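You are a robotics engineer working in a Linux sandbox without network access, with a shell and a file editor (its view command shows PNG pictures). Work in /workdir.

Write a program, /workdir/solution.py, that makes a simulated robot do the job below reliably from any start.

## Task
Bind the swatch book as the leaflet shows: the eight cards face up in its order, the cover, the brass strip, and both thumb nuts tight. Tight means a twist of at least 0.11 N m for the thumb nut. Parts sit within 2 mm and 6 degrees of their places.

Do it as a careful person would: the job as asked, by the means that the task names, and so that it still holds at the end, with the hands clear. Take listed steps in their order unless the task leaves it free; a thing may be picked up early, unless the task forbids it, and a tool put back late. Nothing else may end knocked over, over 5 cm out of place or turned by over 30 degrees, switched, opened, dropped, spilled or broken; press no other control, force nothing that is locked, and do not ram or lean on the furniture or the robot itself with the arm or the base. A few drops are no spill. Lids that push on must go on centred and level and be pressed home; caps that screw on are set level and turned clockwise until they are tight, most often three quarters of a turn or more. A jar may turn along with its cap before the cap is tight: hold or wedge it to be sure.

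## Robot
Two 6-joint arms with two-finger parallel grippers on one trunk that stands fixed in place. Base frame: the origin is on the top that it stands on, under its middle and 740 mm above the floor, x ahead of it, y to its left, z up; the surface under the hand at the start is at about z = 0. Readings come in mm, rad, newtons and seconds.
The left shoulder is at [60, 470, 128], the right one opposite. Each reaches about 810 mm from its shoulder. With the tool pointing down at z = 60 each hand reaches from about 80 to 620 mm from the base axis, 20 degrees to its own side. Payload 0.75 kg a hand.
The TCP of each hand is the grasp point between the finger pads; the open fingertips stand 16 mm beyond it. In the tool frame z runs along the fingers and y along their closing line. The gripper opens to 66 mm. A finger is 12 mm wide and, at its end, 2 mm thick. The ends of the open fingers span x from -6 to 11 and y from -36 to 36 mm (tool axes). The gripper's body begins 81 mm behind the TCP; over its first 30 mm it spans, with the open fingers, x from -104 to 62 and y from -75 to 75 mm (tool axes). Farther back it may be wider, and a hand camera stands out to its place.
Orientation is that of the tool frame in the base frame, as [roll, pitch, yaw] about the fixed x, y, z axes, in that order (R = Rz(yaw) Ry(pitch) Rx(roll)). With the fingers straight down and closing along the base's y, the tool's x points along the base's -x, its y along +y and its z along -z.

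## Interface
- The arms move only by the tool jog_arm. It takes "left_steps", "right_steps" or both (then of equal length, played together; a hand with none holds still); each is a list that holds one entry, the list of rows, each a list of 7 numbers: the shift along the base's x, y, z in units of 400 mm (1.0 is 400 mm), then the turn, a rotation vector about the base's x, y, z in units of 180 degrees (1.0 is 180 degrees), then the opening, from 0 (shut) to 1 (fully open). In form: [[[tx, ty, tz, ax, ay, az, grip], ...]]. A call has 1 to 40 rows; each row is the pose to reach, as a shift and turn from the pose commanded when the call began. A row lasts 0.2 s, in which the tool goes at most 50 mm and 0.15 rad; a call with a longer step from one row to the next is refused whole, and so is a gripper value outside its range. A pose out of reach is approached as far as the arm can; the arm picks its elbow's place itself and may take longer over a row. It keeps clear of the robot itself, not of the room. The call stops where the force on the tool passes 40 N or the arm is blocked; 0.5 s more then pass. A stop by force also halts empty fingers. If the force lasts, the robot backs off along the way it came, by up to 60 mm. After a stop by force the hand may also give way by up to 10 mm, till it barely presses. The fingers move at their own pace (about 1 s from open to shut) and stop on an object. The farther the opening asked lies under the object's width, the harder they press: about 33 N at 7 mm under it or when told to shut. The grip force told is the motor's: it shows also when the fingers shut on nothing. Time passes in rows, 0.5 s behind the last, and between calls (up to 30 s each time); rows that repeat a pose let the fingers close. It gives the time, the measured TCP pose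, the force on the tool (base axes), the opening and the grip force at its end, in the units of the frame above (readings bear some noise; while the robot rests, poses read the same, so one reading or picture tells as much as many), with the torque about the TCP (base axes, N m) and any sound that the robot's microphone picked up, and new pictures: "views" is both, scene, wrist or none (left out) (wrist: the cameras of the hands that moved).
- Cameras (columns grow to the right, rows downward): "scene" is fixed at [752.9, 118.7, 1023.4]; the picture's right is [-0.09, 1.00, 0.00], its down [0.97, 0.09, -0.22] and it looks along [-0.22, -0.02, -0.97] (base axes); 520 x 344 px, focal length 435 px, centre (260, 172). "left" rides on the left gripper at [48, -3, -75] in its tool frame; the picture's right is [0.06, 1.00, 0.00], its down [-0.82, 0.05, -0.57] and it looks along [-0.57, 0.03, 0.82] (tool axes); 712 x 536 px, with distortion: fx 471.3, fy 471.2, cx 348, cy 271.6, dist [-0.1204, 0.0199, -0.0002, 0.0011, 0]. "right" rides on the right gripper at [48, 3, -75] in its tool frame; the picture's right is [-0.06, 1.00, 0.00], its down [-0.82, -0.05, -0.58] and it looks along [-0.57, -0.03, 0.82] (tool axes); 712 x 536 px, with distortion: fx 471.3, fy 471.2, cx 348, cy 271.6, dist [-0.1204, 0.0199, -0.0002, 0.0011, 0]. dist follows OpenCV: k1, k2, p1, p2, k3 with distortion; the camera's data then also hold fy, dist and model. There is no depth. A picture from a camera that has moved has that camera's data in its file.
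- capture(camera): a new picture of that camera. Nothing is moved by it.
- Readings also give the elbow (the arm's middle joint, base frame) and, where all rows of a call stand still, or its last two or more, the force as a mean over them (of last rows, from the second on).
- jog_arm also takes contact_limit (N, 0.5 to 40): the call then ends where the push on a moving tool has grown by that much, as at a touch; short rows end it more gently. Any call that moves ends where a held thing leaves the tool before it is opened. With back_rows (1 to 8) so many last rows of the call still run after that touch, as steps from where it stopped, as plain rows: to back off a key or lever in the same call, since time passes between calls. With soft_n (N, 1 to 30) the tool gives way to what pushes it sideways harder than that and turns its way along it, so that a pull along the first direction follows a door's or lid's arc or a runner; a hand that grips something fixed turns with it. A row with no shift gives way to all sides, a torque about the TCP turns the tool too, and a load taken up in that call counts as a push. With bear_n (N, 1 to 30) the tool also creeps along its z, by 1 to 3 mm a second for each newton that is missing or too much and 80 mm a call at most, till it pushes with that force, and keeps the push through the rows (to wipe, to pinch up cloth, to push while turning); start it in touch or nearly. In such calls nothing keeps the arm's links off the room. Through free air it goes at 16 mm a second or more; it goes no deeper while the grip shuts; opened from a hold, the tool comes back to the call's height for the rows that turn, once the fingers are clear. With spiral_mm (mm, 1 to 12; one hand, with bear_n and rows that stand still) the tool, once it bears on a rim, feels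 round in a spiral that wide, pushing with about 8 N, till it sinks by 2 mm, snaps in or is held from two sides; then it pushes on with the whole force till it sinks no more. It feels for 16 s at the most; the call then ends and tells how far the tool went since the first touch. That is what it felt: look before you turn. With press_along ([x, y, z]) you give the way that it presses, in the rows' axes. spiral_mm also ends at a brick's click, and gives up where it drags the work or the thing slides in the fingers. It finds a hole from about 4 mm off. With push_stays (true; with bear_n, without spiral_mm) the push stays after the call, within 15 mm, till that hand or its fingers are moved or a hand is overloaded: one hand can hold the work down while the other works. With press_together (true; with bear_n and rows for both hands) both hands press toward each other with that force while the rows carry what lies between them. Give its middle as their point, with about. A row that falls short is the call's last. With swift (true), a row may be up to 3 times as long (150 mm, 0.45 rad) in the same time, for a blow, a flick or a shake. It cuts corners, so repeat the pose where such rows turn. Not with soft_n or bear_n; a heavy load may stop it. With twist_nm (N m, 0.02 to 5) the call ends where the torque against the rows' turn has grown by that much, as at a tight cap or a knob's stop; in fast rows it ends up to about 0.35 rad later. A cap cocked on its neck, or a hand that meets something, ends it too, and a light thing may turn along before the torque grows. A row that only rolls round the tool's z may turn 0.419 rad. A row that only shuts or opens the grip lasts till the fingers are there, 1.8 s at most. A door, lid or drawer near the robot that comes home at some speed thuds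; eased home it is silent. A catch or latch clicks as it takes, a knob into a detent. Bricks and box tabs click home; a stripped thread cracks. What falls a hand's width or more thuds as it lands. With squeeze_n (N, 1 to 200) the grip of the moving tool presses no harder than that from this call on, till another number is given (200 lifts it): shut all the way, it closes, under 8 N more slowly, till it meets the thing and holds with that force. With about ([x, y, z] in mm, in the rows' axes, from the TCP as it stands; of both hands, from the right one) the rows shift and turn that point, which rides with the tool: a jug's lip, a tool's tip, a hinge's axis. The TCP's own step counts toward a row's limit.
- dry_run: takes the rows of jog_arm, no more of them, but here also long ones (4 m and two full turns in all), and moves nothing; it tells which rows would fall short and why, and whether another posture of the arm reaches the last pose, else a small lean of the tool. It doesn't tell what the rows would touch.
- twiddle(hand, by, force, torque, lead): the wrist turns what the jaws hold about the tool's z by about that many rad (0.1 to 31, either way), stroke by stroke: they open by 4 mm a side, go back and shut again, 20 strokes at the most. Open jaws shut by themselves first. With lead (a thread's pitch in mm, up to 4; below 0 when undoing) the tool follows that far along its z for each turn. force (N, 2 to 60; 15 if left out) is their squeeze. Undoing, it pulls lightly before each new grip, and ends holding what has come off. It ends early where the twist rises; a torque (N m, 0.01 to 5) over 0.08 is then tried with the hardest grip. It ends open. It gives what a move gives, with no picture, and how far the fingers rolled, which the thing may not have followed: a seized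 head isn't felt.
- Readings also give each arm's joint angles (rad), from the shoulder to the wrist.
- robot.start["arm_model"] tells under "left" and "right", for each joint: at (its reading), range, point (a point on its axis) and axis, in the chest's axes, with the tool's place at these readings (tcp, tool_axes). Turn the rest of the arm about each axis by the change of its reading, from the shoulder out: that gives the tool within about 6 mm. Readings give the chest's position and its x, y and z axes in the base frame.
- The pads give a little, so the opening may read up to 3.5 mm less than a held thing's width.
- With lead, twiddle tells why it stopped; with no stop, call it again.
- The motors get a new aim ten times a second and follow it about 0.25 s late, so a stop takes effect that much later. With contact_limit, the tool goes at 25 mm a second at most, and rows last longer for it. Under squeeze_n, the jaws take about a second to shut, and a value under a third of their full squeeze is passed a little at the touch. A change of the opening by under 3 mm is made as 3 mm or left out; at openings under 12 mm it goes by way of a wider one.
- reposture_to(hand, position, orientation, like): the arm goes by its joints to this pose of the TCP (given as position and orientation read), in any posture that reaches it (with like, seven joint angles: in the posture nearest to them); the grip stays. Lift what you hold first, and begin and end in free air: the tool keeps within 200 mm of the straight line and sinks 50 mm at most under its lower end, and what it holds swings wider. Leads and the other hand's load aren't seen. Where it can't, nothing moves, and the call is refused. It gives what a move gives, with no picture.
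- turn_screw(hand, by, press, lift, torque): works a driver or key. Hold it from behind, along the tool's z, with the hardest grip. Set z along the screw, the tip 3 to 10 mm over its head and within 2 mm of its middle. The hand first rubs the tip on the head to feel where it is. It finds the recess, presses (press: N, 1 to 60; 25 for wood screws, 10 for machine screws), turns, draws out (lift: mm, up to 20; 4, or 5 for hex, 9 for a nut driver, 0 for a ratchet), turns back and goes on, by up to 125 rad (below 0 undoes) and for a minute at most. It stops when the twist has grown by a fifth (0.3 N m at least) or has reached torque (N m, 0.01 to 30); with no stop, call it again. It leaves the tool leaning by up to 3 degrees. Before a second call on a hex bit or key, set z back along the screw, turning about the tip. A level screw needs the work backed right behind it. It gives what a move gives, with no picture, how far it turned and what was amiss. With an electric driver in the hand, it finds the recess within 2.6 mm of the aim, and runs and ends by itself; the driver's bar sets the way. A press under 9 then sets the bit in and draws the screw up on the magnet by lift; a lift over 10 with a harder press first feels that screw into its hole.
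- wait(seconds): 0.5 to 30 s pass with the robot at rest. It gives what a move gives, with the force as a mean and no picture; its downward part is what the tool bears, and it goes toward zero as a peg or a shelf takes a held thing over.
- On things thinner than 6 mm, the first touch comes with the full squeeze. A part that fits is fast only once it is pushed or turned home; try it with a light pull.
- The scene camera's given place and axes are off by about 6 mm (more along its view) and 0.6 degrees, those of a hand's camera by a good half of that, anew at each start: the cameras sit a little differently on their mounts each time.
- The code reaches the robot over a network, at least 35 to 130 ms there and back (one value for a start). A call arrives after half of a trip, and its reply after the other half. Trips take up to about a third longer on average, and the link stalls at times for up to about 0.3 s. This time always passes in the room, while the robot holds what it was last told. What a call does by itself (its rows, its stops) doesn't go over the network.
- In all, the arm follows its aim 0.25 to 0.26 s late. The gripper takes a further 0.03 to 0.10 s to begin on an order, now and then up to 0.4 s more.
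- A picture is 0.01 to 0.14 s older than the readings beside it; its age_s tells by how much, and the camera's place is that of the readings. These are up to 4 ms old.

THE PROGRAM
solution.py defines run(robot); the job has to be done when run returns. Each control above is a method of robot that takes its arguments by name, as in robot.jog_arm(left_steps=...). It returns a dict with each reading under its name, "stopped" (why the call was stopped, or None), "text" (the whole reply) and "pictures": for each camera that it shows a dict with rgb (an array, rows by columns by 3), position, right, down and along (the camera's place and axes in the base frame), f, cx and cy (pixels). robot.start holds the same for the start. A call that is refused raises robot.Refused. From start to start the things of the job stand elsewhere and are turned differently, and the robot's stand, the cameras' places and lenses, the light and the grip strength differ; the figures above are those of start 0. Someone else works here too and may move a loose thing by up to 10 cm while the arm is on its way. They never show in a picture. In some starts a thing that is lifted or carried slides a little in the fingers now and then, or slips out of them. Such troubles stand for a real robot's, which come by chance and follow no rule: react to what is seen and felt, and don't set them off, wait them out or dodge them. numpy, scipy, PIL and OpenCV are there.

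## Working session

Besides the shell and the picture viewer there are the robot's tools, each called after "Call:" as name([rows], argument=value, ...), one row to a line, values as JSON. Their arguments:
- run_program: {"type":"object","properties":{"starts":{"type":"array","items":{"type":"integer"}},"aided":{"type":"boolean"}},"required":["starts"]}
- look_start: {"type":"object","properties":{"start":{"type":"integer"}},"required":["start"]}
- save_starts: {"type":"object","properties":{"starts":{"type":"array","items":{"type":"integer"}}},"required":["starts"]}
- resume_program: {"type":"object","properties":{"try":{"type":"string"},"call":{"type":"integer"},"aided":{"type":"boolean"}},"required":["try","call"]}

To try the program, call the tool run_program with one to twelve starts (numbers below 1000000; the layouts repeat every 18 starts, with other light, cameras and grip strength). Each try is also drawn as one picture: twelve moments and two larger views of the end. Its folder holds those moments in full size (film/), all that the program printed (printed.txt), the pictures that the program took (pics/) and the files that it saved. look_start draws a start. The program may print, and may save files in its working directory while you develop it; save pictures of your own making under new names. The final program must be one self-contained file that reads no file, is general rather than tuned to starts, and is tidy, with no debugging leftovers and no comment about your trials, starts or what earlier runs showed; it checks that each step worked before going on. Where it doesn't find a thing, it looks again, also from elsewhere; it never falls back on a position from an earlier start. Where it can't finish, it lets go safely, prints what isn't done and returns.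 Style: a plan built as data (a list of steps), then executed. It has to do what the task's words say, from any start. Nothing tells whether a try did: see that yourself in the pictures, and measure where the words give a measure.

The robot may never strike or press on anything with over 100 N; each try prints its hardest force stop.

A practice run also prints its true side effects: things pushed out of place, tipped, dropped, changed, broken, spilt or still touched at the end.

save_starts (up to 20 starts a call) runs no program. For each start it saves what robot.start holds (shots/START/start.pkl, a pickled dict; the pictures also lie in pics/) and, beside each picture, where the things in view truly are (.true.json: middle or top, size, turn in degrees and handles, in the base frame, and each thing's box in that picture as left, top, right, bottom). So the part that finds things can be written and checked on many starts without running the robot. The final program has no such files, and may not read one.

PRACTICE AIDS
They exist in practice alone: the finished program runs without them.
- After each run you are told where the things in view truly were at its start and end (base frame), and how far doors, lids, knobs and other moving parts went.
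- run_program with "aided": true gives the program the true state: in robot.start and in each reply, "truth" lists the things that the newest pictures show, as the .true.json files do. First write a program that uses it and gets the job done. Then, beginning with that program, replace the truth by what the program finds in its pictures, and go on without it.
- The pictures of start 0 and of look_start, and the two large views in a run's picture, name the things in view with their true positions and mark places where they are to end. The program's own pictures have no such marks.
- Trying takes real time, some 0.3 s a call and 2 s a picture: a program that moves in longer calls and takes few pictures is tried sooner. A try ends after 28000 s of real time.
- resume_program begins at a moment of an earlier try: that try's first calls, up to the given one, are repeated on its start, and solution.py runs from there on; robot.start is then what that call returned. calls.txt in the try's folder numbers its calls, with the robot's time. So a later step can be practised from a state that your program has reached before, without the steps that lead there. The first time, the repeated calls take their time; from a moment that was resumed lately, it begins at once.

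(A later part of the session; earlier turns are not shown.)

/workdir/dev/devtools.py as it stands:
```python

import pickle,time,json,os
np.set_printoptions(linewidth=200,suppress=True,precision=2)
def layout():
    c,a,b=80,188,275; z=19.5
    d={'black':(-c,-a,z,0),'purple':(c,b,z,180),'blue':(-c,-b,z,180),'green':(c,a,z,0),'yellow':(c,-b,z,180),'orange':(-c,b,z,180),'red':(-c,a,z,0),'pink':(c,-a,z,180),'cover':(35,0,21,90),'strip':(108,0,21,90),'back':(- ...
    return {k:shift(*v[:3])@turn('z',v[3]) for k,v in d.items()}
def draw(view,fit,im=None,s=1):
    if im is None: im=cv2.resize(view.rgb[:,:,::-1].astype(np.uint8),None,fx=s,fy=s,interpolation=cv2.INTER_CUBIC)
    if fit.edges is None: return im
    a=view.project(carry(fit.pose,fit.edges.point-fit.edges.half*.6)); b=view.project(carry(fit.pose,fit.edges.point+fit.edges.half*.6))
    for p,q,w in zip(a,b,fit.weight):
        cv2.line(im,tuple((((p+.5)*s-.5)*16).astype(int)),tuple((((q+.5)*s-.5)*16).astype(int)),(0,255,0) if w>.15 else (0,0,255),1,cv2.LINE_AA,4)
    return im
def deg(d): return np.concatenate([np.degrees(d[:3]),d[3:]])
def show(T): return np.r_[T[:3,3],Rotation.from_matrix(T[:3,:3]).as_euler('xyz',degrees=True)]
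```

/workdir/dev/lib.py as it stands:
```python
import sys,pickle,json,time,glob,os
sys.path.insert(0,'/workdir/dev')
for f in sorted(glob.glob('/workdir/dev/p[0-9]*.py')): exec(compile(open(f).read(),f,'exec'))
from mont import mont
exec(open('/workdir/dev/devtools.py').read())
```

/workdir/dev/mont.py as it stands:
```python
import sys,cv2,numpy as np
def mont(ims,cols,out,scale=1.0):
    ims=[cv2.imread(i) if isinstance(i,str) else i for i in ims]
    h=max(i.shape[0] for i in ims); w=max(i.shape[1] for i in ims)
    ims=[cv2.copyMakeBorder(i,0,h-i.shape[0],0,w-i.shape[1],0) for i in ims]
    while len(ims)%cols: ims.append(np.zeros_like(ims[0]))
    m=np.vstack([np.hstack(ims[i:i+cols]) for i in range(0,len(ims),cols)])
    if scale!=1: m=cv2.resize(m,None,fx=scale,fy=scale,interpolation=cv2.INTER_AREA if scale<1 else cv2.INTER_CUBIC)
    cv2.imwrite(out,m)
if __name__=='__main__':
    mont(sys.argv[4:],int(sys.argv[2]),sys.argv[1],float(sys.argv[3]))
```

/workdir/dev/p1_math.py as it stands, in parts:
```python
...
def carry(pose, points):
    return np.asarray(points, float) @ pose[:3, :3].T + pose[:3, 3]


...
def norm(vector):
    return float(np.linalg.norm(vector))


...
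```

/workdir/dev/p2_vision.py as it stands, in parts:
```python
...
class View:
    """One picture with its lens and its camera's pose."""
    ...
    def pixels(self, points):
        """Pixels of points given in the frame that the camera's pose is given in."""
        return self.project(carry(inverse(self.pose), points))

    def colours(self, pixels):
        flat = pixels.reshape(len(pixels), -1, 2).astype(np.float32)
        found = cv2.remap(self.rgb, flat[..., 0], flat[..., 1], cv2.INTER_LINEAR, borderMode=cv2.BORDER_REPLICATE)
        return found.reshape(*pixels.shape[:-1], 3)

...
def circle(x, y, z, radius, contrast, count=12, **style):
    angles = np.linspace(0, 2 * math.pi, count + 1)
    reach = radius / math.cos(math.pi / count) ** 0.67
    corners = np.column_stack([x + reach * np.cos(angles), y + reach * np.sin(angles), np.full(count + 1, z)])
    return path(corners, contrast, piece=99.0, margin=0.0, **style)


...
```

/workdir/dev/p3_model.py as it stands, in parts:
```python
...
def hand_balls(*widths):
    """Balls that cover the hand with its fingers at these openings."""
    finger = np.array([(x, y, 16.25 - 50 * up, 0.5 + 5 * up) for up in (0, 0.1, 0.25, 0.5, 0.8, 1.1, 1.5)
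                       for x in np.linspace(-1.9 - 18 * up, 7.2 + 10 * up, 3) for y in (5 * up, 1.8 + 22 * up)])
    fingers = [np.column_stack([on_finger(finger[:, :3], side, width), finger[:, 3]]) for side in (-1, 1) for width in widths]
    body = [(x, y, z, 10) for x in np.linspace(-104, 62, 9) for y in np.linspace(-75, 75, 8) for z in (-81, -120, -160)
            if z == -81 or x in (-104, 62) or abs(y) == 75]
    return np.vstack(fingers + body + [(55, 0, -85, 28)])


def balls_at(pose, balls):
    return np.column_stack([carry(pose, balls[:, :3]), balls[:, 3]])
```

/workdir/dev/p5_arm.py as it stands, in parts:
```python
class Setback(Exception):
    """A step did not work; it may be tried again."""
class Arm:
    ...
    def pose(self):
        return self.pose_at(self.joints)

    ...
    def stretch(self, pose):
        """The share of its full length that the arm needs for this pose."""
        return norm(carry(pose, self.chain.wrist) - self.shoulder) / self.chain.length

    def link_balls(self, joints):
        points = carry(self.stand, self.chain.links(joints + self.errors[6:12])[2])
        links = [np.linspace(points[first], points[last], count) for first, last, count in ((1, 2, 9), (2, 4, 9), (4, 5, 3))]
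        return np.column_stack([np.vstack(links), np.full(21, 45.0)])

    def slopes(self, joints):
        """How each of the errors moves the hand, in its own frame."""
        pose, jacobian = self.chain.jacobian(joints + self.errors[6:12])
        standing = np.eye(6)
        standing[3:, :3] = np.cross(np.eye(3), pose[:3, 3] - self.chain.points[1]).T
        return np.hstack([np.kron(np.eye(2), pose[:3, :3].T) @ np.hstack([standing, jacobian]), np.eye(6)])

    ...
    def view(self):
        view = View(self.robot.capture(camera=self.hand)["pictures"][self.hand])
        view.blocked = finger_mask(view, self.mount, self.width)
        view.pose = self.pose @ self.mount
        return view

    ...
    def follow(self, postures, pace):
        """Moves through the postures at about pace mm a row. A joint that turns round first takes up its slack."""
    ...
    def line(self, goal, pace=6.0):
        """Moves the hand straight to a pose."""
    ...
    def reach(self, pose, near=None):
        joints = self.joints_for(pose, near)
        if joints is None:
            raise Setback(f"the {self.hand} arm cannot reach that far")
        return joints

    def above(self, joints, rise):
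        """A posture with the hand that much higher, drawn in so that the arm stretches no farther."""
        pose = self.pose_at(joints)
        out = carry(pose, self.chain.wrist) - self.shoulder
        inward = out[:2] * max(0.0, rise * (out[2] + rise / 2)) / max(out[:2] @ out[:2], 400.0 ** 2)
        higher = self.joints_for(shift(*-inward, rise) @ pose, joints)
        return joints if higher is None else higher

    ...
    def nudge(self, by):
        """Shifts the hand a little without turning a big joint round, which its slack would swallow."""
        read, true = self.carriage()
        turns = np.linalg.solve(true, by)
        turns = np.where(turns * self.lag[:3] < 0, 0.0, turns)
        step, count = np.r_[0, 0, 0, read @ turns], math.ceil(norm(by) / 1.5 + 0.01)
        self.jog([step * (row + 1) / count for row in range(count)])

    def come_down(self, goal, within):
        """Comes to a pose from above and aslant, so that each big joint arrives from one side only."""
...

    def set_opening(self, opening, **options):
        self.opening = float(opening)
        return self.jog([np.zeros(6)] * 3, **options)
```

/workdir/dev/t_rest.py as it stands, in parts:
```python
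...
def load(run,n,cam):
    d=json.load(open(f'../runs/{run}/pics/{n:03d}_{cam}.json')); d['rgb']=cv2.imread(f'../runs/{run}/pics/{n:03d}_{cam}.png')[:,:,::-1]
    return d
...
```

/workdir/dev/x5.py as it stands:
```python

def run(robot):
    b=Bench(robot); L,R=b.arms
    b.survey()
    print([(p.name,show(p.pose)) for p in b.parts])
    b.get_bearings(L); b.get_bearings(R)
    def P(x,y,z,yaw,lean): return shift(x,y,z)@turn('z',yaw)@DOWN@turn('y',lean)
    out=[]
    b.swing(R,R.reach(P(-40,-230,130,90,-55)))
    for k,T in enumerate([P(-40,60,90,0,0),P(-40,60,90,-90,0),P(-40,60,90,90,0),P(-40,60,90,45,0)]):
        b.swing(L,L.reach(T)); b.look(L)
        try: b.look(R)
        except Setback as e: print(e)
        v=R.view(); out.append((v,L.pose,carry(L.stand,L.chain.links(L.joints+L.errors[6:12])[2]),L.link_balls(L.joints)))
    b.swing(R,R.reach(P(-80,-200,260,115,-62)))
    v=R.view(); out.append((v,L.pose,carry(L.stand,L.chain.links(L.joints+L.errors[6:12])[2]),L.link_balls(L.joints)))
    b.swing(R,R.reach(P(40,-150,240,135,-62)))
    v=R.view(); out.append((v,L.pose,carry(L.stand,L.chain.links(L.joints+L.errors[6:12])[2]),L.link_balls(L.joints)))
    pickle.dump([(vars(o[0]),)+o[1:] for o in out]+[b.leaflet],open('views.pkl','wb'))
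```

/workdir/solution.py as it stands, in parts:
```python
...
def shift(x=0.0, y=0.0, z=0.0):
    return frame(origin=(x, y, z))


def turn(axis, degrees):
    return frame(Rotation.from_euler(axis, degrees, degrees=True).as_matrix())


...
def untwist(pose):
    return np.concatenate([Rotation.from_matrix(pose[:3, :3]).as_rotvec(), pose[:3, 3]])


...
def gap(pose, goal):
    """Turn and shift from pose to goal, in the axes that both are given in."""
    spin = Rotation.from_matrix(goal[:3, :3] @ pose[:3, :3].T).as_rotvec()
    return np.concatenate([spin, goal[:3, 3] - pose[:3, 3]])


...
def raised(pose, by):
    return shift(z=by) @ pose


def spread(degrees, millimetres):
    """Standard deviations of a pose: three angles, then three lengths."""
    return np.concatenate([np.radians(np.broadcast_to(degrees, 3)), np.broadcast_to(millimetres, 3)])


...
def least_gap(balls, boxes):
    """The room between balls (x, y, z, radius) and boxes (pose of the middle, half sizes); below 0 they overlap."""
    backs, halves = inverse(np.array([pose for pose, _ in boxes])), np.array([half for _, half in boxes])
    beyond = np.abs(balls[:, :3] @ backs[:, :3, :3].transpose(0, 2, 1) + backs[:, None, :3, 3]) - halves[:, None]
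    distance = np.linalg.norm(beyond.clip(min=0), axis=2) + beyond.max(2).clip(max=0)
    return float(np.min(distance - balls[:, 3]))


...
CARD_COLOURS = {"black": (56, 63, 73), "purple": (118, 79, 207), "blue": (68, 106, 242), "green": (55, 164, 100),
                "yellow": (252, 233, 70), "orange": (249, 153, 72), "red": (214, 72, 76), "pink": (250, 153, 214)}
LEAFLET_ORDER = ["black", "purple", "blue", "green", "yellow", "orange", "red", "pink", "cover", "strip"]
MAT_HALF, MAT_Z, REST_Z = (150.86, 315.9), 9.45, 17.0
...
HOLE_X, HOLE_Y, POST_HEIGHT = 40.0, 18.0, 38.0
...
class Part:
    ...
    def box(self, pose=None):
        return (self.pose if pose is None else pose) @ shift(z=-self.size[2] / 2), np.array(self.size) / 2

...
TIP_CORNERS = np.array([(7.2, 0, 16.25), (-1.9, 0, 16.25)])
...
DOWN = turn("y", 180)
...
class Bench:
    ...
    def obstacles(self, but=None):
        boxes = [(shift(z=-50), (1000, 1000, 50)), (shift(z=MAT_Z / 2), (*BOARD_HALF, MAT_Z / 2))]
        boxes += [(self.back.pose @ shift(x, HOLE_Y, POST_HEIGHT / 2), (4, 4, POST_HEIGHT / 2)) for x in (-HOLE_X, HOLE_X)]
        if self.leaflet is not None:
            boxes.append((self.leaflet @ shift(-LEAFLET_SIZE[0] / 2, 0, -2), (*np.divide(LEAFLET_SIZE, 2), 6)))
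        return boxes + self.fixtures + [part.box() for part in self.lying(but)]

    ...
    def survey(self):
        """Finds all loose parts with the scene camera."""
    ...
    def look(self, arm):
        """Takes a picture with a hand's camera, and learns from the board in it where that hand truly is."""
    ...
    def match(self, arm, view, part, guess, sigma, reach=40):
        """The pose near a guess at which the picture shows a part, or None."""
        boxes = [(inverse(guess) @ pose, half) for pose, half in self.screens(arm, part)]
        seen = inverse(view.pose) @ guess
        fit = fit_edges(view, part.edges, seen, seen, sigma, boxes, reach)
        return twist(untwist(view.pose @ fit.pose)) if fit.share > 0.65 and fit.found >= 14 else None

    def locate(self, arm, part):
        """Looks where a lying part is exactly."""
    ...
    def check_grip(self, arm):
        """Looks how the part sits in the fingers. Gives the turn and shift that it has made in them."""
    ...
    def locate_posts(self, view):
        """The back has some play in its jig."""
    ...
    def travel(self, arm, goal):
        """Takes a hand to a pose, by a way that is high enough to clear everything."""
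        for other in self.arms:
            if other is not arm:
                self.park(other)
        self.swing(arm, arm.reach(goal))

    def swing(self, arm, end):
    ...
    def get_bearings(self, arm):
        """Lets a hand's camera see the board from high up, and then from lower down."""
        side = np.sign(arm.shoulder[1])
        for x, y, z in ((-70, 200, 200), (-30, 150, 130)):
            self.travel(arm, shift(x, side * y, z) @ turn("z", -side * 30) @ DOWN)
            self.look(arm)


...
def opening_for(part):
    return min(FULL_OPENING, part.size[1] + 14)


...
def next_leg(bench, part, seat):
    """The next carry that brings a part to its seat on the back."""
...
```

```bash
cd /workdir/dev && sed -i 's/P(40,-150,240,135,-62)/P(-20,-230,230,115,-55)/' x5.py && cat p[1-8]*.py devtools.py x5.py > ../solution.py; wc -l p*.py; cd ../runs/012_start9/pics; ls; python3 /workdir/dev/mont.py /tmp/m.png 3 0.8 $(ls *right.png | tail -9 | sed -n '1p;3p;5p;7p;9p')
```

```text
   90 p1_math.py
  249 p2_vision.py
  163 p3_model.py
   61 p4_kin.py
  189 p5_arm.py
  153 p6_survey.py
  152 p7_bench.py
  119 p8_route.py
 1176 total
000_left.json
000_left.png
000_right.json
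000_right.png
000_scene.json
000_scene.png
011_scene.json
011_scene.png
015_left.json
015_left.png
017_left.json
017_left.png
026_right.json
026_right.png
028_right.json
028_right.png
041_left.json
041_left.png
042_right.json
042_right.png
043_right.json
043_right.png
046_left.json
046_left.png
047_right.json
047_right.png
048_right.json
048_right.png
052_left.json
052_left.png
053_right.json
053_right.png
054_right.json
054_right.png
057_left.json
057_left.png
058_right.json
058_right.png
059_right.json
059_right.png
061_right.json
061_right.png
```

Call:
run_program(starts=[9], aided=true)

```text
start 9: the program ran to its end; ended at 108 s after 49 calls; force stops 0; side effects: none; picture: runs/013_start9/film.png
truly, at the start (base frame, mm): black swatch card middle [380.0, -88.0, 18.0], turned 0.0 degrees; purple swatch card middle [540.0, 375.0, 18.0], turned 180.0 degrees; blue swatch card middle [380.0, -175.0, 18.0], turned 180.0 degrees; green swatch card middle [540.0, 288.0, 18.0], turned 0.0 degrees; yellow swatch card middle [540.0, -175.0, 18.0], turned 180.0 degrees; orange swatch card middle [380.0, 375.0, 18.0], turned 180.0 degrees; red swatch card middle [380.0, 288.0, 18.0], turned 0.0 degrees; pink swatch card middle [540.0, -88.0, 18.0], turned 180.0 degrees; swatch book cover middle [495.0, 100.0, 19.0], turned 90.0 degrees; brass strip middle [568.0, 100.0, 19.0], turned 90.0 degrees; thumb nut middle [614.0, 172.0, 16.0], turned -96.0 degrees; thumb nut middle [366.0, 215.0, 16.0], turned 123.0 degrees; swatch book back middle [385.0, 100.0, 32.0], turned 90.0 degrees; swatch book leaflet middle [181.0, 157.0, 133.0], turned 93.0 degrees; swatch work board middle [460.0, 100.0, 9.0], turned 90.0 degrees
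truly, at the end (base frame, mm): black swatch card middle [380.0, -88.0, 18.0], turned 0.0 degrees; purple swatch card middle [540.0, 375.0, 18.0], turned 180.0 degrees; blue swatch card middle [380.0, -175.0, 18.0], turned 180.0 degrees; green swatch card middle [540.0, 288.0, 18.0], turned 0.0 degrees; yellow swatch card middle [540.0, -175.0, 18.0], turned 180.0 degrees; orange swatch card middle [380.0, 375.0, 18.0], turned 180.0 degrees; red swatch card middle [380.0, 288.0, 18.0], turned 0.0 degrees; pink swatch card middle [540.0, -88.0, 18.0], turned 180.0 degrees; swatch book cover middle [495.0, 100.0, 19.0], turned 90.0 degrees; brass strip middle [568.0, 100.0, 19.0], turned 90.0 degrees; thumb nut middle [614.0, 172.0, 16.0], turned -96.0 degrees; thumb nut middle [366.0, 215.0, 16.0], turned 123.0 degrees; swatch book back middle [385.0, 100.0, 32.0], turned 90.0 degrees; swatch work board middle [460.0, 100.0, 9.0], turned 90.0 degrees; swatch book leaflet middle [181.0, 157.0, 133.0], turned 93.0 degrees
[('back', array([-75.,   0.,  17.,   0.,   0.,  90.])), ('black', array([ -80. , -188. ,   19.5,    0. ,    0. ,    0. ])), ('purple', array([ 80. , 277. ,  19.5,   0. ,   0. , 180. ])), ('blue', array([ -80. , -275. ,   19.5,    0. ,    0. ,  180. ])), ('green', array([ 80. , 188. ,  19.5,   0. ,   0. ,   0. ])), ('yellow', array([  82. , -275. ,   19.5,    0. ,    0. ,  180. ])), ('orange', array([-80. , 275. ,  19.5,   0. ,   0. , 180. ])), ('red', array([-80. , 190. ,  19.5,   0. ,   0. ,   0. ])), ('pink', array([  80. , -188. ,   19.5,    0. ,    0. ,  180. ])), ('cover', array([35.,  0., 21.,  0.,  0., 90.])), ('strip', array([108.,   0.,  21.,   0.,   0.,  90.])), ('first thumb nut', array([-94.5 , 115.5 ,  22.45,   0.  ,   0.  ,   0.  ])), ('second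 thumb nut', array([156.  ,  73.5 ,  22.45,   0.  ,   0.  ,   0.  ]))]
```

View /tmp/m.png

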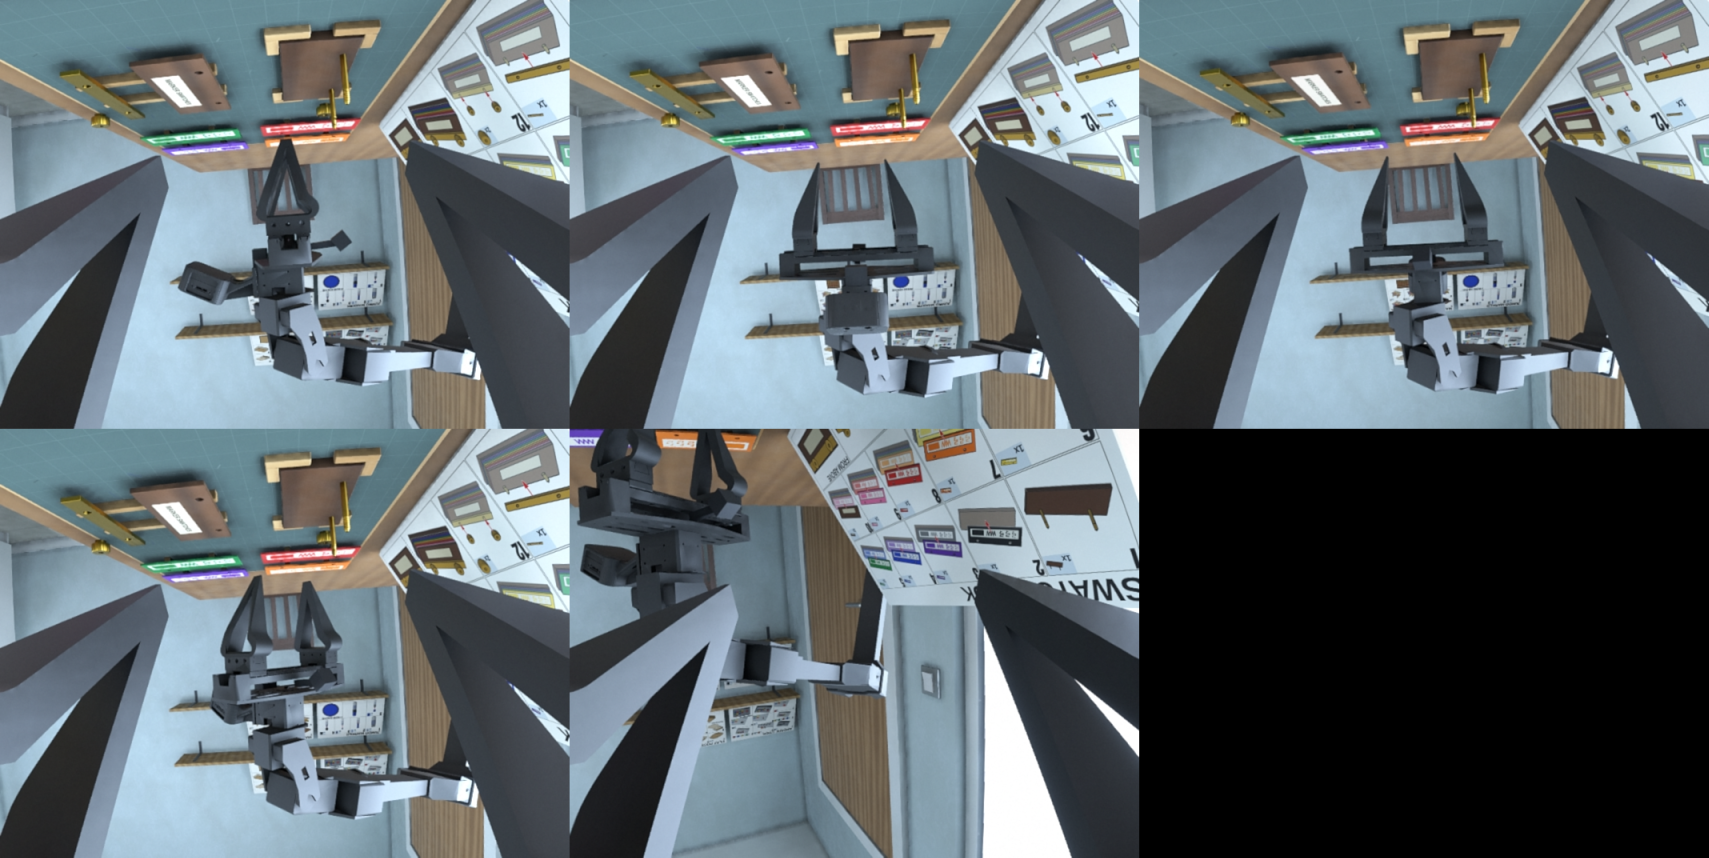

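```bash
cd /workdir/dev && cat > t_hand.py <<'E'
exec(open('/workdir/dev/lib.py').read())
D=pickle.load(open('../runs/013_start9/views.pkl','rb')); leaf=D[-1]; D=D[:-1]
def V(d):
    v=View.__new__(View); v.__dict__.update(d); return v
ims=[]; S=2.2
def rect(v,T,u,w,us,ws,off=(0,0,0)):
    a,b=np.meshgrid(np.arange(*us,1/S),np.arange(*ws,1/S))
    pts=a[...,None]*np.array(u)+b[...,None]*np.array(w)+off
    im=(255*(v.colours(v.pixels(carry(T,pts)))/255)**.6)[:,:,::-1].astype(np.uint8).copy()
    for k in range(-300,300,20):
        c=(0,255,255) if k%100==0 else (0,200,0)
        for m in range(-300,300,20):
            cv2.circle(im,(int((k-us[0])*S),int((m-ws[0])*S)),2 if k%100==0 or m%100==0 else 1,(0,0,255) if k==0 or m==0 else (0,255,255),-1)
    return im
ims.append(rect(V(D[0][0]),D[0][1],(1,0,0),(0,0,1),(-130,110),(-260,40)))
ims.append(rect(V(D[1][0]),D[1][1],(0,1,0),(0,0,1),(-120,120),(-260,40),(-80,0,0)))
ims.append(rect(V(D[2][0]),D[2][1],(0,1,0),(0,0,1),(-120,120),(-260,40),(20,0,0)))
mont(ims,3,'/tmp/m.png')
ims=[]
for d in D[4:]:
    v=V(d[0]); im=v.rgb[:,:,::-1].astype(np.uint8).copy()
    for b in d[3]:
        p=v.pixels(b[None,:3])[0]; r=b[3]*471/norm(b[:3]-v.pose[:3,3]); cv2.circle(im,tuple(p.astype(int)),int(r),(0,255,0))
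    for p in v.pixels(d[2]): cv2.circle(im,tuple(p.astype(int)),3,(0,0,255),-1)
    for p in v.pixels(carry(leaf,[(x,y,0) for x in (0,-100,-200,-297) for y in (-210,-100,0,100,210)])): cv2.circle(im,tuple(p.astype(int)),3,(255,0,255),-1)
    ims.append(im[::-1,::-1]); print(d[2])
mont(ims,2,'/tmp/m2.png',1.2)
E
python3 t_hand.py
```

```text
[[-400.12  368.43   77.8 ]
 [-400.35  368.56  125.8 ]
 [-254.98  245.2   364.98]
 [-107.93  120.77  311.43]
 [ -34.37   58.53  284.57]
 [ -36.89   58.13  179.89]]
[[-400.12  368.43   77.8 ]
 [-400.35  368.56  125.8 ]
 [-254.98  245.2   364.98]
 [-107.93  120.77  311.43]
 [ -34.37   58.53  284.57]
 [ -36.89   58.13  179.89]]
```

View /tmp/m.png

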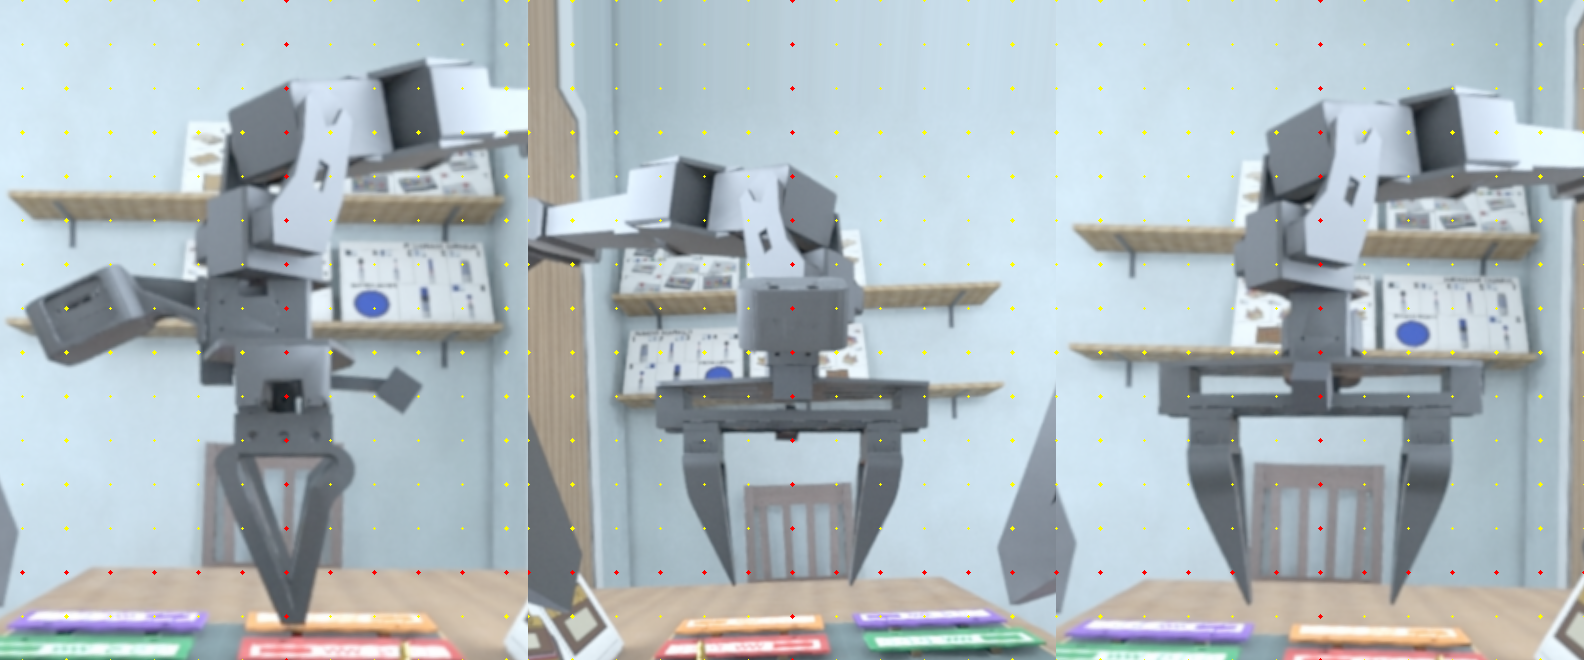

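View /tmp/m2.png

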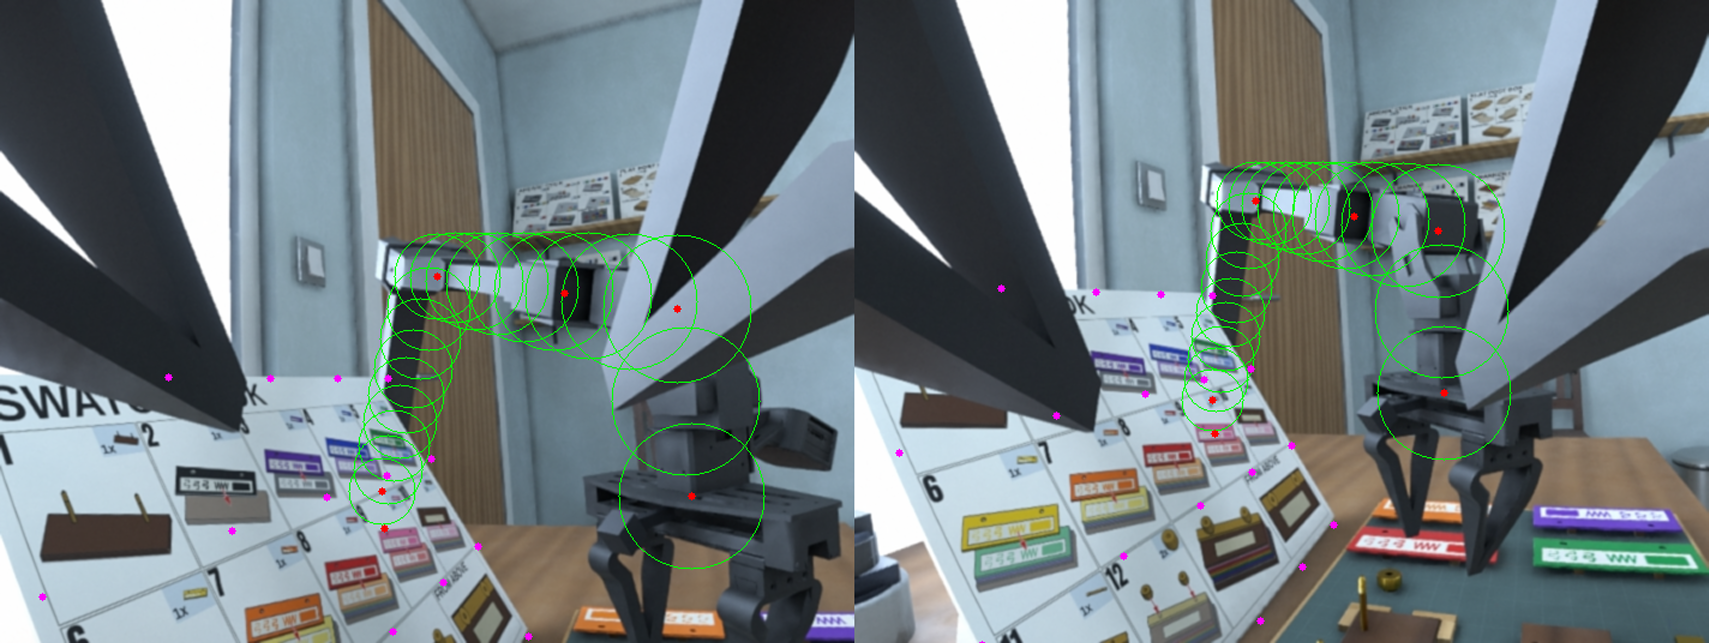

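```bash
cd /workdir/dev && python3 - <<'E'
s=open('p3_model.py').read()
a=s.index("    body = [(x, y, z, 10)"); b=s.index("def balls_at")
s=s[:a]+'''    rail = [(x, y, -86, 20) for x in (-12, 12) for y in np.linspace(-60, 60, 7)]
    block = [(x, y, z, 27) for x, z in ((-95, -112), (-75, -122)) for y in (-12, 12)]
    return np.vstack(fingers + rail + block + [(52, 0, -83, 18), (35, 0, -85, 12), (-12, 0, -115, 38), (-10, 0, -155, 42)])


'''+s[b:]
open('p3_model.py','w').write(s)
s=open('p5_arm.py').read()
a=s.index("    def link_balls"); b=s.index("    def slopes")
s=s[:a]+'''    def link_balls(self, joints):
        """Balls that cover the arm. The upper arm runs to a corner behind the elbow."""
        _, axes, points = self.chain.links(joints + self.errors[6:12])
        corner = points[2] + 0.2 * np.cross(points[2] - points[1], axes[1])
        links = [np.linspace((*points[1], 20), (*corner, 20), 16), np.linspace((*points[2], 45), (*points[4], 45), 9)]
        return balls_at(self.stand, np.vstack(links))

'''+s[b:]
open('p5_arm.py','w').write(s)
E
cat > x6.py <<'E'

def run(robot):
    b=Bench(robot); L,R=b.arms
    b.survey(); b.get_bearings(L); b.get_bearings(R)
    def P(x,y,z,yaw,lean): return shift(x,y,z)@turn('z',yaw)@DOWN@turn('y',lean)
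    leaf=[b.obstacles()[4]]
    b.swing(R,R.reach(P(-80,-230,260,115,-62)))
    b.swing(L,L.reach(P(-93,-40,150,-50,0))); b.look(L)
    for x,y,z in [(-93,-40,z) for z in (130,110,95,85,75,65)]+[(-93,-40,90),(-80,-60,85),(-70,-75,80),(-60,-90,75),(-60,-90,60),(-60,-90,45),(-60,-90,35)]:
        T=P(x,y,z,-50,0)
        try: L.line(T)
        except Setback as e: print(e); break
        r=robot.wait(seconds=.5)
        print((x,y,z),'miss',deg(gap(L.pose,T)),'F',r['left_force'],'room',round(least_gap(L.link_balls(L.joints),leaf),1),'s',round(L.stretch(T),3))
    R.view(); robot.capture(camera='scene')
E
cat p[1-8]*.py devtools.py x6.py > ../solution.py
```

```text
(no output)
```

Call:
run_program(starts=[9], aided=true)

```text
start 9: the program ran to its end; ended at 137 s after 61 calls; force stops 0; side effects: none; picture: runs/014_start9/film.png
truly, at the start (base frame, mm): black swatch card middle [380.0, -88.0, 18.0], turned 0.0 degrees; purple swatch card middle [540.0, 375.0, 18.0], turned 180.0 degrees; blue swatch card middle [380.0, -175.0, 18.0], turned 180.0 degrees; green swatch card middle [540.0, 288.0, 18.0], turned 0.0 degrees; yellow swatch card middle [540.0, -175.0, 18.0], turned 180.0 degrees; orange swatch card middle [380.0, 375.0, 18.0], turned 180.0 degrees; red swatch card middle [380.0, 288.0, 18.0], turned 0.0 degrees; pink swatch card middle [540.0, -88.0, 18.0], turned 180.0 degrees; swatch book cover middle [495.0, 100.0, 19.0], turned 90.0 degrees; brass strip middle [568.0, 100.0, 19.0], turned 90.0 degrees; thumb nut middle [614.0, 172.0, 16.0], turned -96.0 degrees; thumb nut middle [366.0, 215.0, 16.0], turned 123.0 degrees; swatch book back middle [385.0, 100.0, 32.0], turned 90.0 degrees; swatch book leaflet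 middle [181.0, 157.0, 133.0], turned 93.0 degrees; swatch work board middle [460.0, 100.0, 9.0], turned 90.0 degrees
truly, at the end (base frame, mm): black swatch card middle [380.0, -88.0, 18.0], turned 0.0 degrees; purple swatch card middle [540.0, 375.0, 18.0], turned 180.0 degrees; blue swatch card middle [380.0, -175.0, 18.0], turned 180.0 degrees; green swatch card middle [540.0, 288.0, 18.0], turned 0.0 degrees; yellow swatch card middle [540.0, -175.0, 18.0], turned 180.0 degrees; orange swatch card middle [380.0, 375.0, 18.0], turned 180.0 degrees; red swatch card middle [380.0, 288.0, 18.0], turned 0.0 degrees; pink swatch card middle [540.0, -88.0, 18.0], turned 180.0 degrees; swatch book cover middle [495.0, 100.0, 19.0], turned 90.0 degrees; brass strip middle [568.0, 100.0, 19.0], turned 90.0 degrees; thumb nut middle [614.0, 172.0, 16.0], turned -96.0 degrees; thumb nut middle [366.0, 215.0, 16.0], turned 123.0 degrees; swatch book back middle [385.0, 100.0, 32.0], turned 90.0 degrees; swatch work board middle [460.0, 100.0, 9.0], turned 90.0 degrees; swatch book leaflet middle [174.0, 142.0, 133.0], turned 95.0 degrees
(-93, -40, 130) miss [-0.01  0.17 -0.13 -1.88  0.9  -1.39] F [8.0, -12.2, 2.2] room 9.2 s 0.91
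(-93, -40, 110) miss [-0.15  0.07 -0.07  0.22 -1.19  2.52] F [8.1, -9.3, 0.1] room 9.5 s 0.899
(-93, -40, 95) miss [ 0.3   0.16  0.05  0.63  0.5  -4.1 ] F [-0.6, -1.9, 3.7] room 8.9 s 0.891
(-93, -40, 85) miss [0.21 0.02 0.4  1.24 0.58 0.7 ] F [1.2, -2.0, 3.9] room 6.8 s 0.886
(-93, -40, 75) miss [-0.36  0.15 -0.04 -0.1  -1.16  1.13] F [-0.3, -0.5, 3.6] room 4.7 s 0.881
(-93, -40, 65) miss [ 0.43 -0.15 -0.07 -0.2  -0.15 -1.23] F [0.5, -2.3, 3.7] room 4.0 s 0.876
(-93, -40, 90) miss [-0.53 -0.54 -0.03 -0.82 -1.42  5.39] F [0.1, 1.2, -5.7] room 4.9 s 0.888
(-80, -60, 85) miss [-0.02  0.17 -0.33 -1.33 -0.36 -3.65] F [-10.5, 15.6, -1.3] room -12.0 s 0.923
(-70, -75, 80) miss [ 0.21  0.07 -0.1   1.16  0.39  0.71] F [-10.7, 16.5, -2.1] room -22.4 s 0.949
(-60, -90, 75) miss [-0.17 -0.11 -0.02  0.48  0.1   0.97] F [-14.0, 19.1, -3.0] room -22.6 s 0.976
(-60, -90, 60) miss [ 0.01  0.04  0.07 -0.12  1.18  2.47] F [9.1, -14.4, 1.6] room -22.7 s 0.97
(-60, -90, 45) miss [-0.21 -0.13  0.4   1.23 -0.5   3.27] F [14.4, -20.4, -0.1] room -22.7 s 0.965
(-60, -90, 35) miss [ 0.14  0.16 -0.07  0.41  0.38 -5.63] F [1.8, -3.2, 2.5] room -22.7 s 0.961
```

```bash
cd /workdir/dev && (python3 t_plan.py 0 1 2 3 4 5 6 7 8 > /tmp/a.txt & python3 t_plan.py 9 10 11 12 13 14 15 16 17 > /tmp/b.txt; wait; cat /tmp/a.txt /tmp/b.txt | grep -v strip); V=1 python3 t_plan.py 9 2 | grep -v nut
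```

```text
0 6.4s
   nut: l c0.1 lean-0 tilt0 off-0 s0.93/0.87 | 
   nut: l c0.0 lean-0 tilt0 off-3 s0.66/0.78 | 
1 7.2s
   nut: r c31.7 lean-60 tilt47 off-2 s0.69/0.98 via[ 0. 60.] | l c0.0 lean-0 tilt0 off-3 s0.85/0.87 | 
   nut: l c11.0 lean40 tilt40 off-1 s0.96/0.84 via[ 0. 60.] | l c0.0 lean-0 tilt0 off-3 s0.85/0.78 | 
2 6.8s
   nut: l c0.4 lean-0 tilt0 off-3 s0.75/0.94 | 
   nut: l c0.0 lean-0 tilt0 off-3 s0.73/0.84 | 
3 6.8s
   nut: r c4.0 lean-0 tilt0 off3 s0.95/0.97 | 
   nut: l c0.0 lean-0 tilt0 off-3 s0.86/0.84 | 
4 6.6s
   nut: l c0.0 lean-0 tilt0 off-3 s0.68/0.87 | 
   nut: l c9.6 lean40 tilt40 off-1 s0.93/0.63 via[ 0. 60.] | l c0.0 lean-0 tilt0 off-3 s0.85/0.78 | 
5 6.8s
   nut: l c0.4 lean-0 tilt0 off-3 s0.72/0.94 | 
   nut: l c10.8 lean40 tilt40 off-0 s0.96/0.71 via[ 0. 60.] | l c0.0 lean-0 tilt0 off-3 s0.90/0.84 | 
6 6.4s
   nut: l c8.4 lean30 tilt30 off-0 s0.96/0.68 via[ 0. 60.] | l c0.0 lean-0 tilt0 off-3 s0.85/0.87 | 
   nut: l c0.0 lean-0 tilt0 off-3 s0.69/0.78 | 
7 6.7s
   nut: l c0.0 lean-0 tilt0 off-3 s0.66/0.87 | 
   nut: l c7.1 lean30 tilt30 off-0 s0.92/0.68 via[ 0. 60.] | l c0.0 lean-0 tilt0 off-3 s0.85/0.78 | 
8 6.8s
   nut: l c7.1 lean30 tilt30 off-0 s0.91/0.68 via[ 0. 60.] | l c0.0 lean-0 tilt0 off-3 s0.85/0.87 | 
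   nut: l c2.1 lean-0 tilt0 off1 s0.96/0.78 | 
9 6.3s
   nut: l c5.4 lean20 tilt20 off1 s0.93/0.93 via[ 0. 60.] | l c0.0 lean-0 tilt0 off-3 s0.85/0.87 | 
   nut: l c0.0 lean-0 tilt0 off-3 s0.68/0.78 | 
10 6.8s
   nut: l c9.8 lean40 tilt40 off-1 s0.94/0.63 via[ 0. 60.] | l c0.0 lean-0 tilt0 off-3 s0.85/0.87 | 
   nut: l c0.0 lean-0 tilt0 off-3 s0.78/0.78 | 
11 6.5s
   nut: l c0.0 lean-0 tilt0 off-3 s0.89/0.87 | 
   nut: l c0.0 lean-0 tilt0 off-3 s0.81/0.78 | 
12 7.0s
   nut: r c35.0 lean80 tilt40 off-4 s0.96/0.72 via[ -80. -110.] | l c4.3 lean10 tilt10 off-0 s0.92/0.91 via[ 0. 60.] | l c0.0 lean-0 tilt0 off-3 s0.85/0.87 | 
   nut: l c0.0 lean-0 tilt0 off-3 s0.63/0.78 | 
13 6.6s
   nut: l c0.0 lean-0 tilt0 off-3 s0.65/0.87 | 
   nut: l c0.0 lean-0 tilt0 off-3 s0.68/0.78 | 
14 7.1s
   nut: l c0.5 lean-0 tilt0 off2 s0.94/0.87 | 
   nut: l c4.3 lean10 tilt10 off-0 s0.85/0.91 via[ 0. 60.] | l c0.0 lean-0 tilt0 off-3 s0.85/0.78 | 
15 6.8s
   nut: l c5.4 lean20 tilt20 off1 s0.93/0.93 via[ 0. 60.] | l c0.0 lean-0 tilt0 off-3 s0.85/0.87 | 
   nut: l c0.4 lean-0 tilt0 off-0 s0.94/0.78 | 
16 7.1s
   nut: r c2.9 lean-0 tilt0 off-3 s0.82/0.97 | 
   nut: l c0.0 lean-0 tilt0 off-3 s0.82/0.84 | 
17 6.5s
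   nut: l c0.3 lean-0 tilt0 off-0 s0.94/0.87 | 
   nut: l c4.6 lean10 tilt10 off2 s0.94/0.89 via[ 0. 60.] | l c0.0 lean-0 tilt0 off-3 s0.85/0.78 | 
9 6.2s
   black: r c3.8 lean25 tilt25 off-26 s0.73/0.93 | 
   purple: l c0.1 lean-0 tilt0 off-0 s0.83/0.83 | 
   blue: r c2.9 lean25 tilt25 off-26 s0.88/0.93 | 
   green: l c0.1 lean-0 tilt0 off-0 s0.86/0.84 | 
   yellow: r c7.0 lean5 tilt5 off0 s0.91/0.86 via[ -80. -188.] | r c2.9 lean25 tilt25 off-26 s0.73/0.93 | 
   orange: l c0.1 lean-0 tilt0 off-0 s0.58/0.84 | 
   red: l c0.1 lean-0 tilt0 off0 s0.63/0.83 | 
   pink: r c8.0 lean15 tilt15 off13 s0.94/0.91 via[ -80. -188.] | r c2.9 lean25 tilt25 off-26 s0.73/0.93 | 
   cover: l c0.4 lean5 tilt5 off0 s0.93/0.81 | 
   strip: l c4.6 lean25 tilt25 off14 s0.95/0.69 | 
2 6.4s
   black: r c2.4 lean15 tilt15 off-1 s0.71/0.94 | 
   purple: l c0.1 lean-0 tilt0 off0 s0.84/0.89 | 
   blue: r c1.2 lean15 tilt15 off-13 s0.78/0.93 | 
   green: l c0.1 lean-0 tilt0 off0 s0.90/0.89 | 
   yellow: r c5.2 lean-0 tilt0 off0 s0.90/0.91 via[  80. -275.] | r c1.2 lean15 tilt15 off-13 s0.80/0.93 | 
   orange: l c0.1 lean-0 tilt0 off0 s0.60/0.89 | 
   red: l c0.1 lean-0 tilt0 off0 s0.68/0.89 | 
   pink: r c5.5 lean10 tilt10 off1 s0.92/0.63 via[ -80. -275.] | r c1.2 lean15 tilt15 off-13 s0.78/0.93 | 
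   cover: l c1.3 lean15 tilt15 off13 s0.93/0.81 | 
   strip: l c7.9 lean35 tilt35 off14 s0.96/0.70 | 
```

```bash
cd /workdir/dev && python3 - <<'E'
s=open('p5_arm.py').read()
s=s.replace('''    def set_opening(self''','''    def sink(self, goal):
        """Lowers the hand to a pose in short steps that correct its course. It does not insist where it is held up."""
        allowed = self.pose[2, 3] - goal[2, 3] + 4
        while allowed > 0.5:
            miss = goal[:3, 3] - self.pose[:3, 3]
            if miss[2] > -0.7:
                break
            drop = min(-miss[2], 5.0, allowed)
            self.nudge((0.6 * miss[0], 0.6 * miss[1], -drop))
            allowed -= drop

    def rise(self, by):
        """Lifts the hand straight out from between things, and then on."""
        self.line(raised(self.pose, min(by, 22)))
        if by > 22:
            self.follow([self.above(self.joints, by - 22)], 15.0)

    def set_opening(self''')
open('p5_arm.py','w').write(s)
E
cat > p9_skills.py <<'E'


# ---------------------------------------------------------------------------
# Handling
# ---------------------------------------------------------------------------

def pick(bench, arm, part, grasp):
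    bench.travel(arm, raised(part.pose @ grasp, 45))
    arm.set_opening(opening_for(part))
    bench.locate(arm, part)
    for _ in range(3):
        arm.come_down(raised(part.pose @ grasp, 16), 1.0)
        bench.locate(arm, part)
        miss = gap(arm.pose, part.pose @ grasp)
        if norm(miss[3:5]) < 2.5 and norm(miss[:3]) < math.radians(2.5):
            break
    arm.sink(part.pose @ grasp)
    arm.set_opening(0, squeeze_n=12 if part.name in CARD_COLOURS else 20)
    if not -4 < arm.width - part.size[1] < 2:
        raise Setback(f"the fingers did not close on the {part.name}")
    arm.held, arm.grip = part, inverse(arm.pose) @ part.pose
    arm.rise(22)
    bench.check_grip(arm)


def let_go(arm):
    part = arm.held
    arm.set_opening(opening_for(part))
    part.pose, arm.held = arm.pose @ arm.grip, None


def set_down(bench, arm, place):
    part = arm.held
    bench.travel(arm, raised(place @ inverse(arm.grip), 35))
    bench.check_grip(arm)
    arm.come_down(raised(place @ inverse(arm.grip), 10), 1.0)
    arm.sink(raised(place @ inverse(arm.grip), 1.0))
    let_go(arm)
    if part.is_nut:
        part.pose = shift(*part.box()[0][:2, 3], MAT_Z + part.size[2])
    arm.rise(40)
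    bench.locate(arm, part)


def fetch(bench, part, seat):
    """Gets a part into a hand that can take it to its seat. Gives that carry."""
    for _ in range(4):
        if part.pose is None:
            raise Setback(f"the {part.name} is not to be seen")
        leg = next_leg(bench, part, seat)
        pick(bench, leg.arm, part, leg.grasp)
        if leg.last:
            return leg
        set_down(bench, leg.arm, leg.to)
    raise Setback(f"the {part.name} does not come within reach")


def off_posts(bench, part, pose):
    """For a part at this pose: how far its holes are beside the posts at worst, and their greatest height over the back."""
    holes = [(0, 0)] if part.is_nut else [(x, 0 if part.name == "strip" else HOLE_Y) for x in (-HOLE_X, HOLE_X)]
    holes = carry(inverse(bench.back.pose) @ pose, [(x, y, -part.size[2]) for x, y in holes])
    return float(np.hypot(np.abs(holes[:, 0]) - HOLE_X, holes[:, 1] - HOLE_Y).max()), float(holes[:, 2].max())


def thread(bench, arm, seat):
    """Lowers the held part over the posts' tips. Gives the hand's pose for any height of the part over the back."""
    part = arm.held
    seat = shift(z=part.size[2] - seat[2, 3]) @ seat

    def over(height):
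        return bench.back.pose @ raised(seat, height) @ inverse(arm.grip)

    bench.travel(arm, over(POST_HEIGHT + 24))
    bench.check_grip(arm)
    for attempt in range(8):
        arm.come_down(over(POST_HEIGHT + 3.5), 0.35)
        bench.check_grip(arm)
        if off_posts(bench, part, arm.pose @ arm.grip)[0] < (0.55 if part.is_nut else 0.8) + 0.1 * attempt:
            arm.sink(over(POST_HEIGHT + 1))
            arm.sink(over(POST_HEIGHT - (4 if part.is_nut else 7)))
            bench.check_grip(arm)
            beside, height = off_posts(bench, part, arm.pose @ arm.grip)
            if beside < 1.8 and height < POST_HEIGHT - 1.8:
                return over
        arm.rise(14)
    raise Setback(f"the {part.name} does not go onto the posts")


def stack(bench, name):
    """Puts a plate on the posts, on top of those that are there."""
    part, below = bench.plates[name], bench.stack_height
    leg = fetch(bench, part, shift(0, HOLE_Y * (name == "strip"), below + part.size[2]))
    arm, seat = leg.arm, inverse(bench.back.pose) @ leg.to
    over = thread(bench, arm, seat)
    tips = carry(inverse(arm.grip), TIP_CORNERS)[:, 2].min() + part.size[2]
    arm.sink(over(below + 1.5 + max(0.0, -tips)))
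    let_go(arm)
    arm.rise(60)
    view = bench.look(arm)
    part.pose = bench.match(arm, view, part, bench.back.pose @ seat, spread((2, 1, 0.7), (0.8, 0.8, 2)), 20)
    if part.pose is None:
        raise Setback(f"the {name} is not on the stack")
    beside, height = off_posts(bench, part, part.pose)
    if beside > 2.2 or abs(height - below) > 2.2:
        raise Setback(f"the {name} does not lie flat on the stack")
    part.seat = seat
    bench.locate_posts(view)


def screw_on(bench, index):
    nut = bench.nuts[index]
    leg = fetch(bench, nut, shift((-HOLE_X, HOLE_X)[index], HOLE_Y, bench.stack_height + nut.size[2]))
    arm, seat = leg.arm, inverse(bench.back.pose) @ leg.to
    thread(bench, arm, seat)
E
cat > log.py <<'E'

_n=[0]; _ctx={'im':None,'tag':''}
def _flush():
    if _ctx['im'] is not None: cv2.imwrite(f"o{_n[0]:03d}.jpg",_ctx['im'],[1,80]); _ctx['im']=None
_fit=fit_edges
def fit_edges(view,edges,guess,pivot,sigma,boxes=(),reach=40):
    f=_fit(view,edges,guess,pivot,sigma,boxes,reach)
    if _ctx.get('view') is not view: _flush(); _n[0]+=1; _ctx['view']=view
    _ctx['im']=draw(view,f,_ctx['im'])
    who=sys._getframe(1); w=who.f_code.co_name
    if w=='match': w+=' '+who.f_locals['part'].name[:6]
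    d=deg(untwist(inverse(pivot)@f.pose@inverse(guess)@pivot))
    print(f"  o{_n[0]} {w} r{reach} {f.found:.0f} {f.share:.2f} d",d)
    return f
import sys
def _wrap(owner,name,after=None,before=None):
    g=globals() if owner is None else None
    f=g[name] if g else getattr(owner,name)
    def w(*a,**k):
        if before: before(*a,**k)
        r=f(*a,**k)
        if after: after(r,*a,**k)
        return r
    if g: g[name]=w
    else: setattr(owner,name,w)
class Rec:
    def __init__(s,r): s.r=r; s.calls=0; s.start=r.start; s.Refused=r.Refused; s.clock=0; s.truth=None
    def __getattr__(s,k):
        def f(**kw):
            s.calls+=1; r=getattr(s.r,k)(**kw); s.clock=r.get('clock',s.clock); s.truth=r.get('truth',s.truth)
            if r.get('stopped'): print('  STOP',k,r['stopped'])
            if k=='twiddle' or 'sound' in r or 'heard' in r.get('text',''): print('  TEXT',k,[l for l in r['text'].split('\n') if not l.startswith(('left_','right_','chest','clock','truth'))])
            return r
        return f
def _c(a): return f'[{a.robot.calls} {a.robot.clock:.0f}s]'
_wrap(Arm,'come_down',lambda r,a,g,w: print(_c(a),'come_down',a.hand,deg(gap(a.pose,g))))
_wrap(Arm,'sink',lambda r,a,g: print(_c(a),'sink',a.hand,deg(gap(a.pose,g))))
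_wrap(Arm,'set_opening',lambda r,a,o,**k: o==0 and print(_c(a),'grip',a.width,r[a.hand+'_grip_force']))
_wrap(None,'off_posts',lambda r,b,p,T: print('     off_posts %.2f h %.1f'%r,show(inverse(b.back.pose)@T)))
_wrap(None,'next_leg',lambda l,b,p,s: print(f"== {p.name} {l.arm.hand} c{l.cost:.1f} lean{math.degrees(math.asin(l.grasp[2,0])):.0f} off{carry(l.grasp,[2.6,0,12])[0]:.0f} from",show(p.pose),'' if l.last else f'via {show(l.to)}'))
_wrap(Bench,'locate_posts',lambda r,b,v: print('     back',show(b.back.pose)))
_wrap(Bench,'survey',lambda r,b: print('survey',[(p.name[:6],None if p.pose is None else show(p.pose)[[0,1,5]].round().tolist()) for p in b.parts if p.seat is None]))
E
cat > x7.py <<'E'

def run(robot):
    robot=Rec(robot)
    b=Bench(robot); b.survey()
    for a in b.arms: b.get_bearings(a)
    try:
        for name in LEAFLET_ORDER: stack(b,name)
        screw_on(b,0)
    finally:
        _flush()
        for a in b.arms: a.robot=None
        b.robot=None; pickle.dump({'arms':[vars(a)|{'chain':None,'held':a.held and a.held.name} for a in b.arms],'parts':[(p.pose,p.seat) for p in b.parts],'board':b.board,'leaflet':b.leaflet},open('state.pkl','wb'))
E
cat p[1-9]*.py devtools.py log.py x7.py > ../solution.py
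```

```text
(no output)
```

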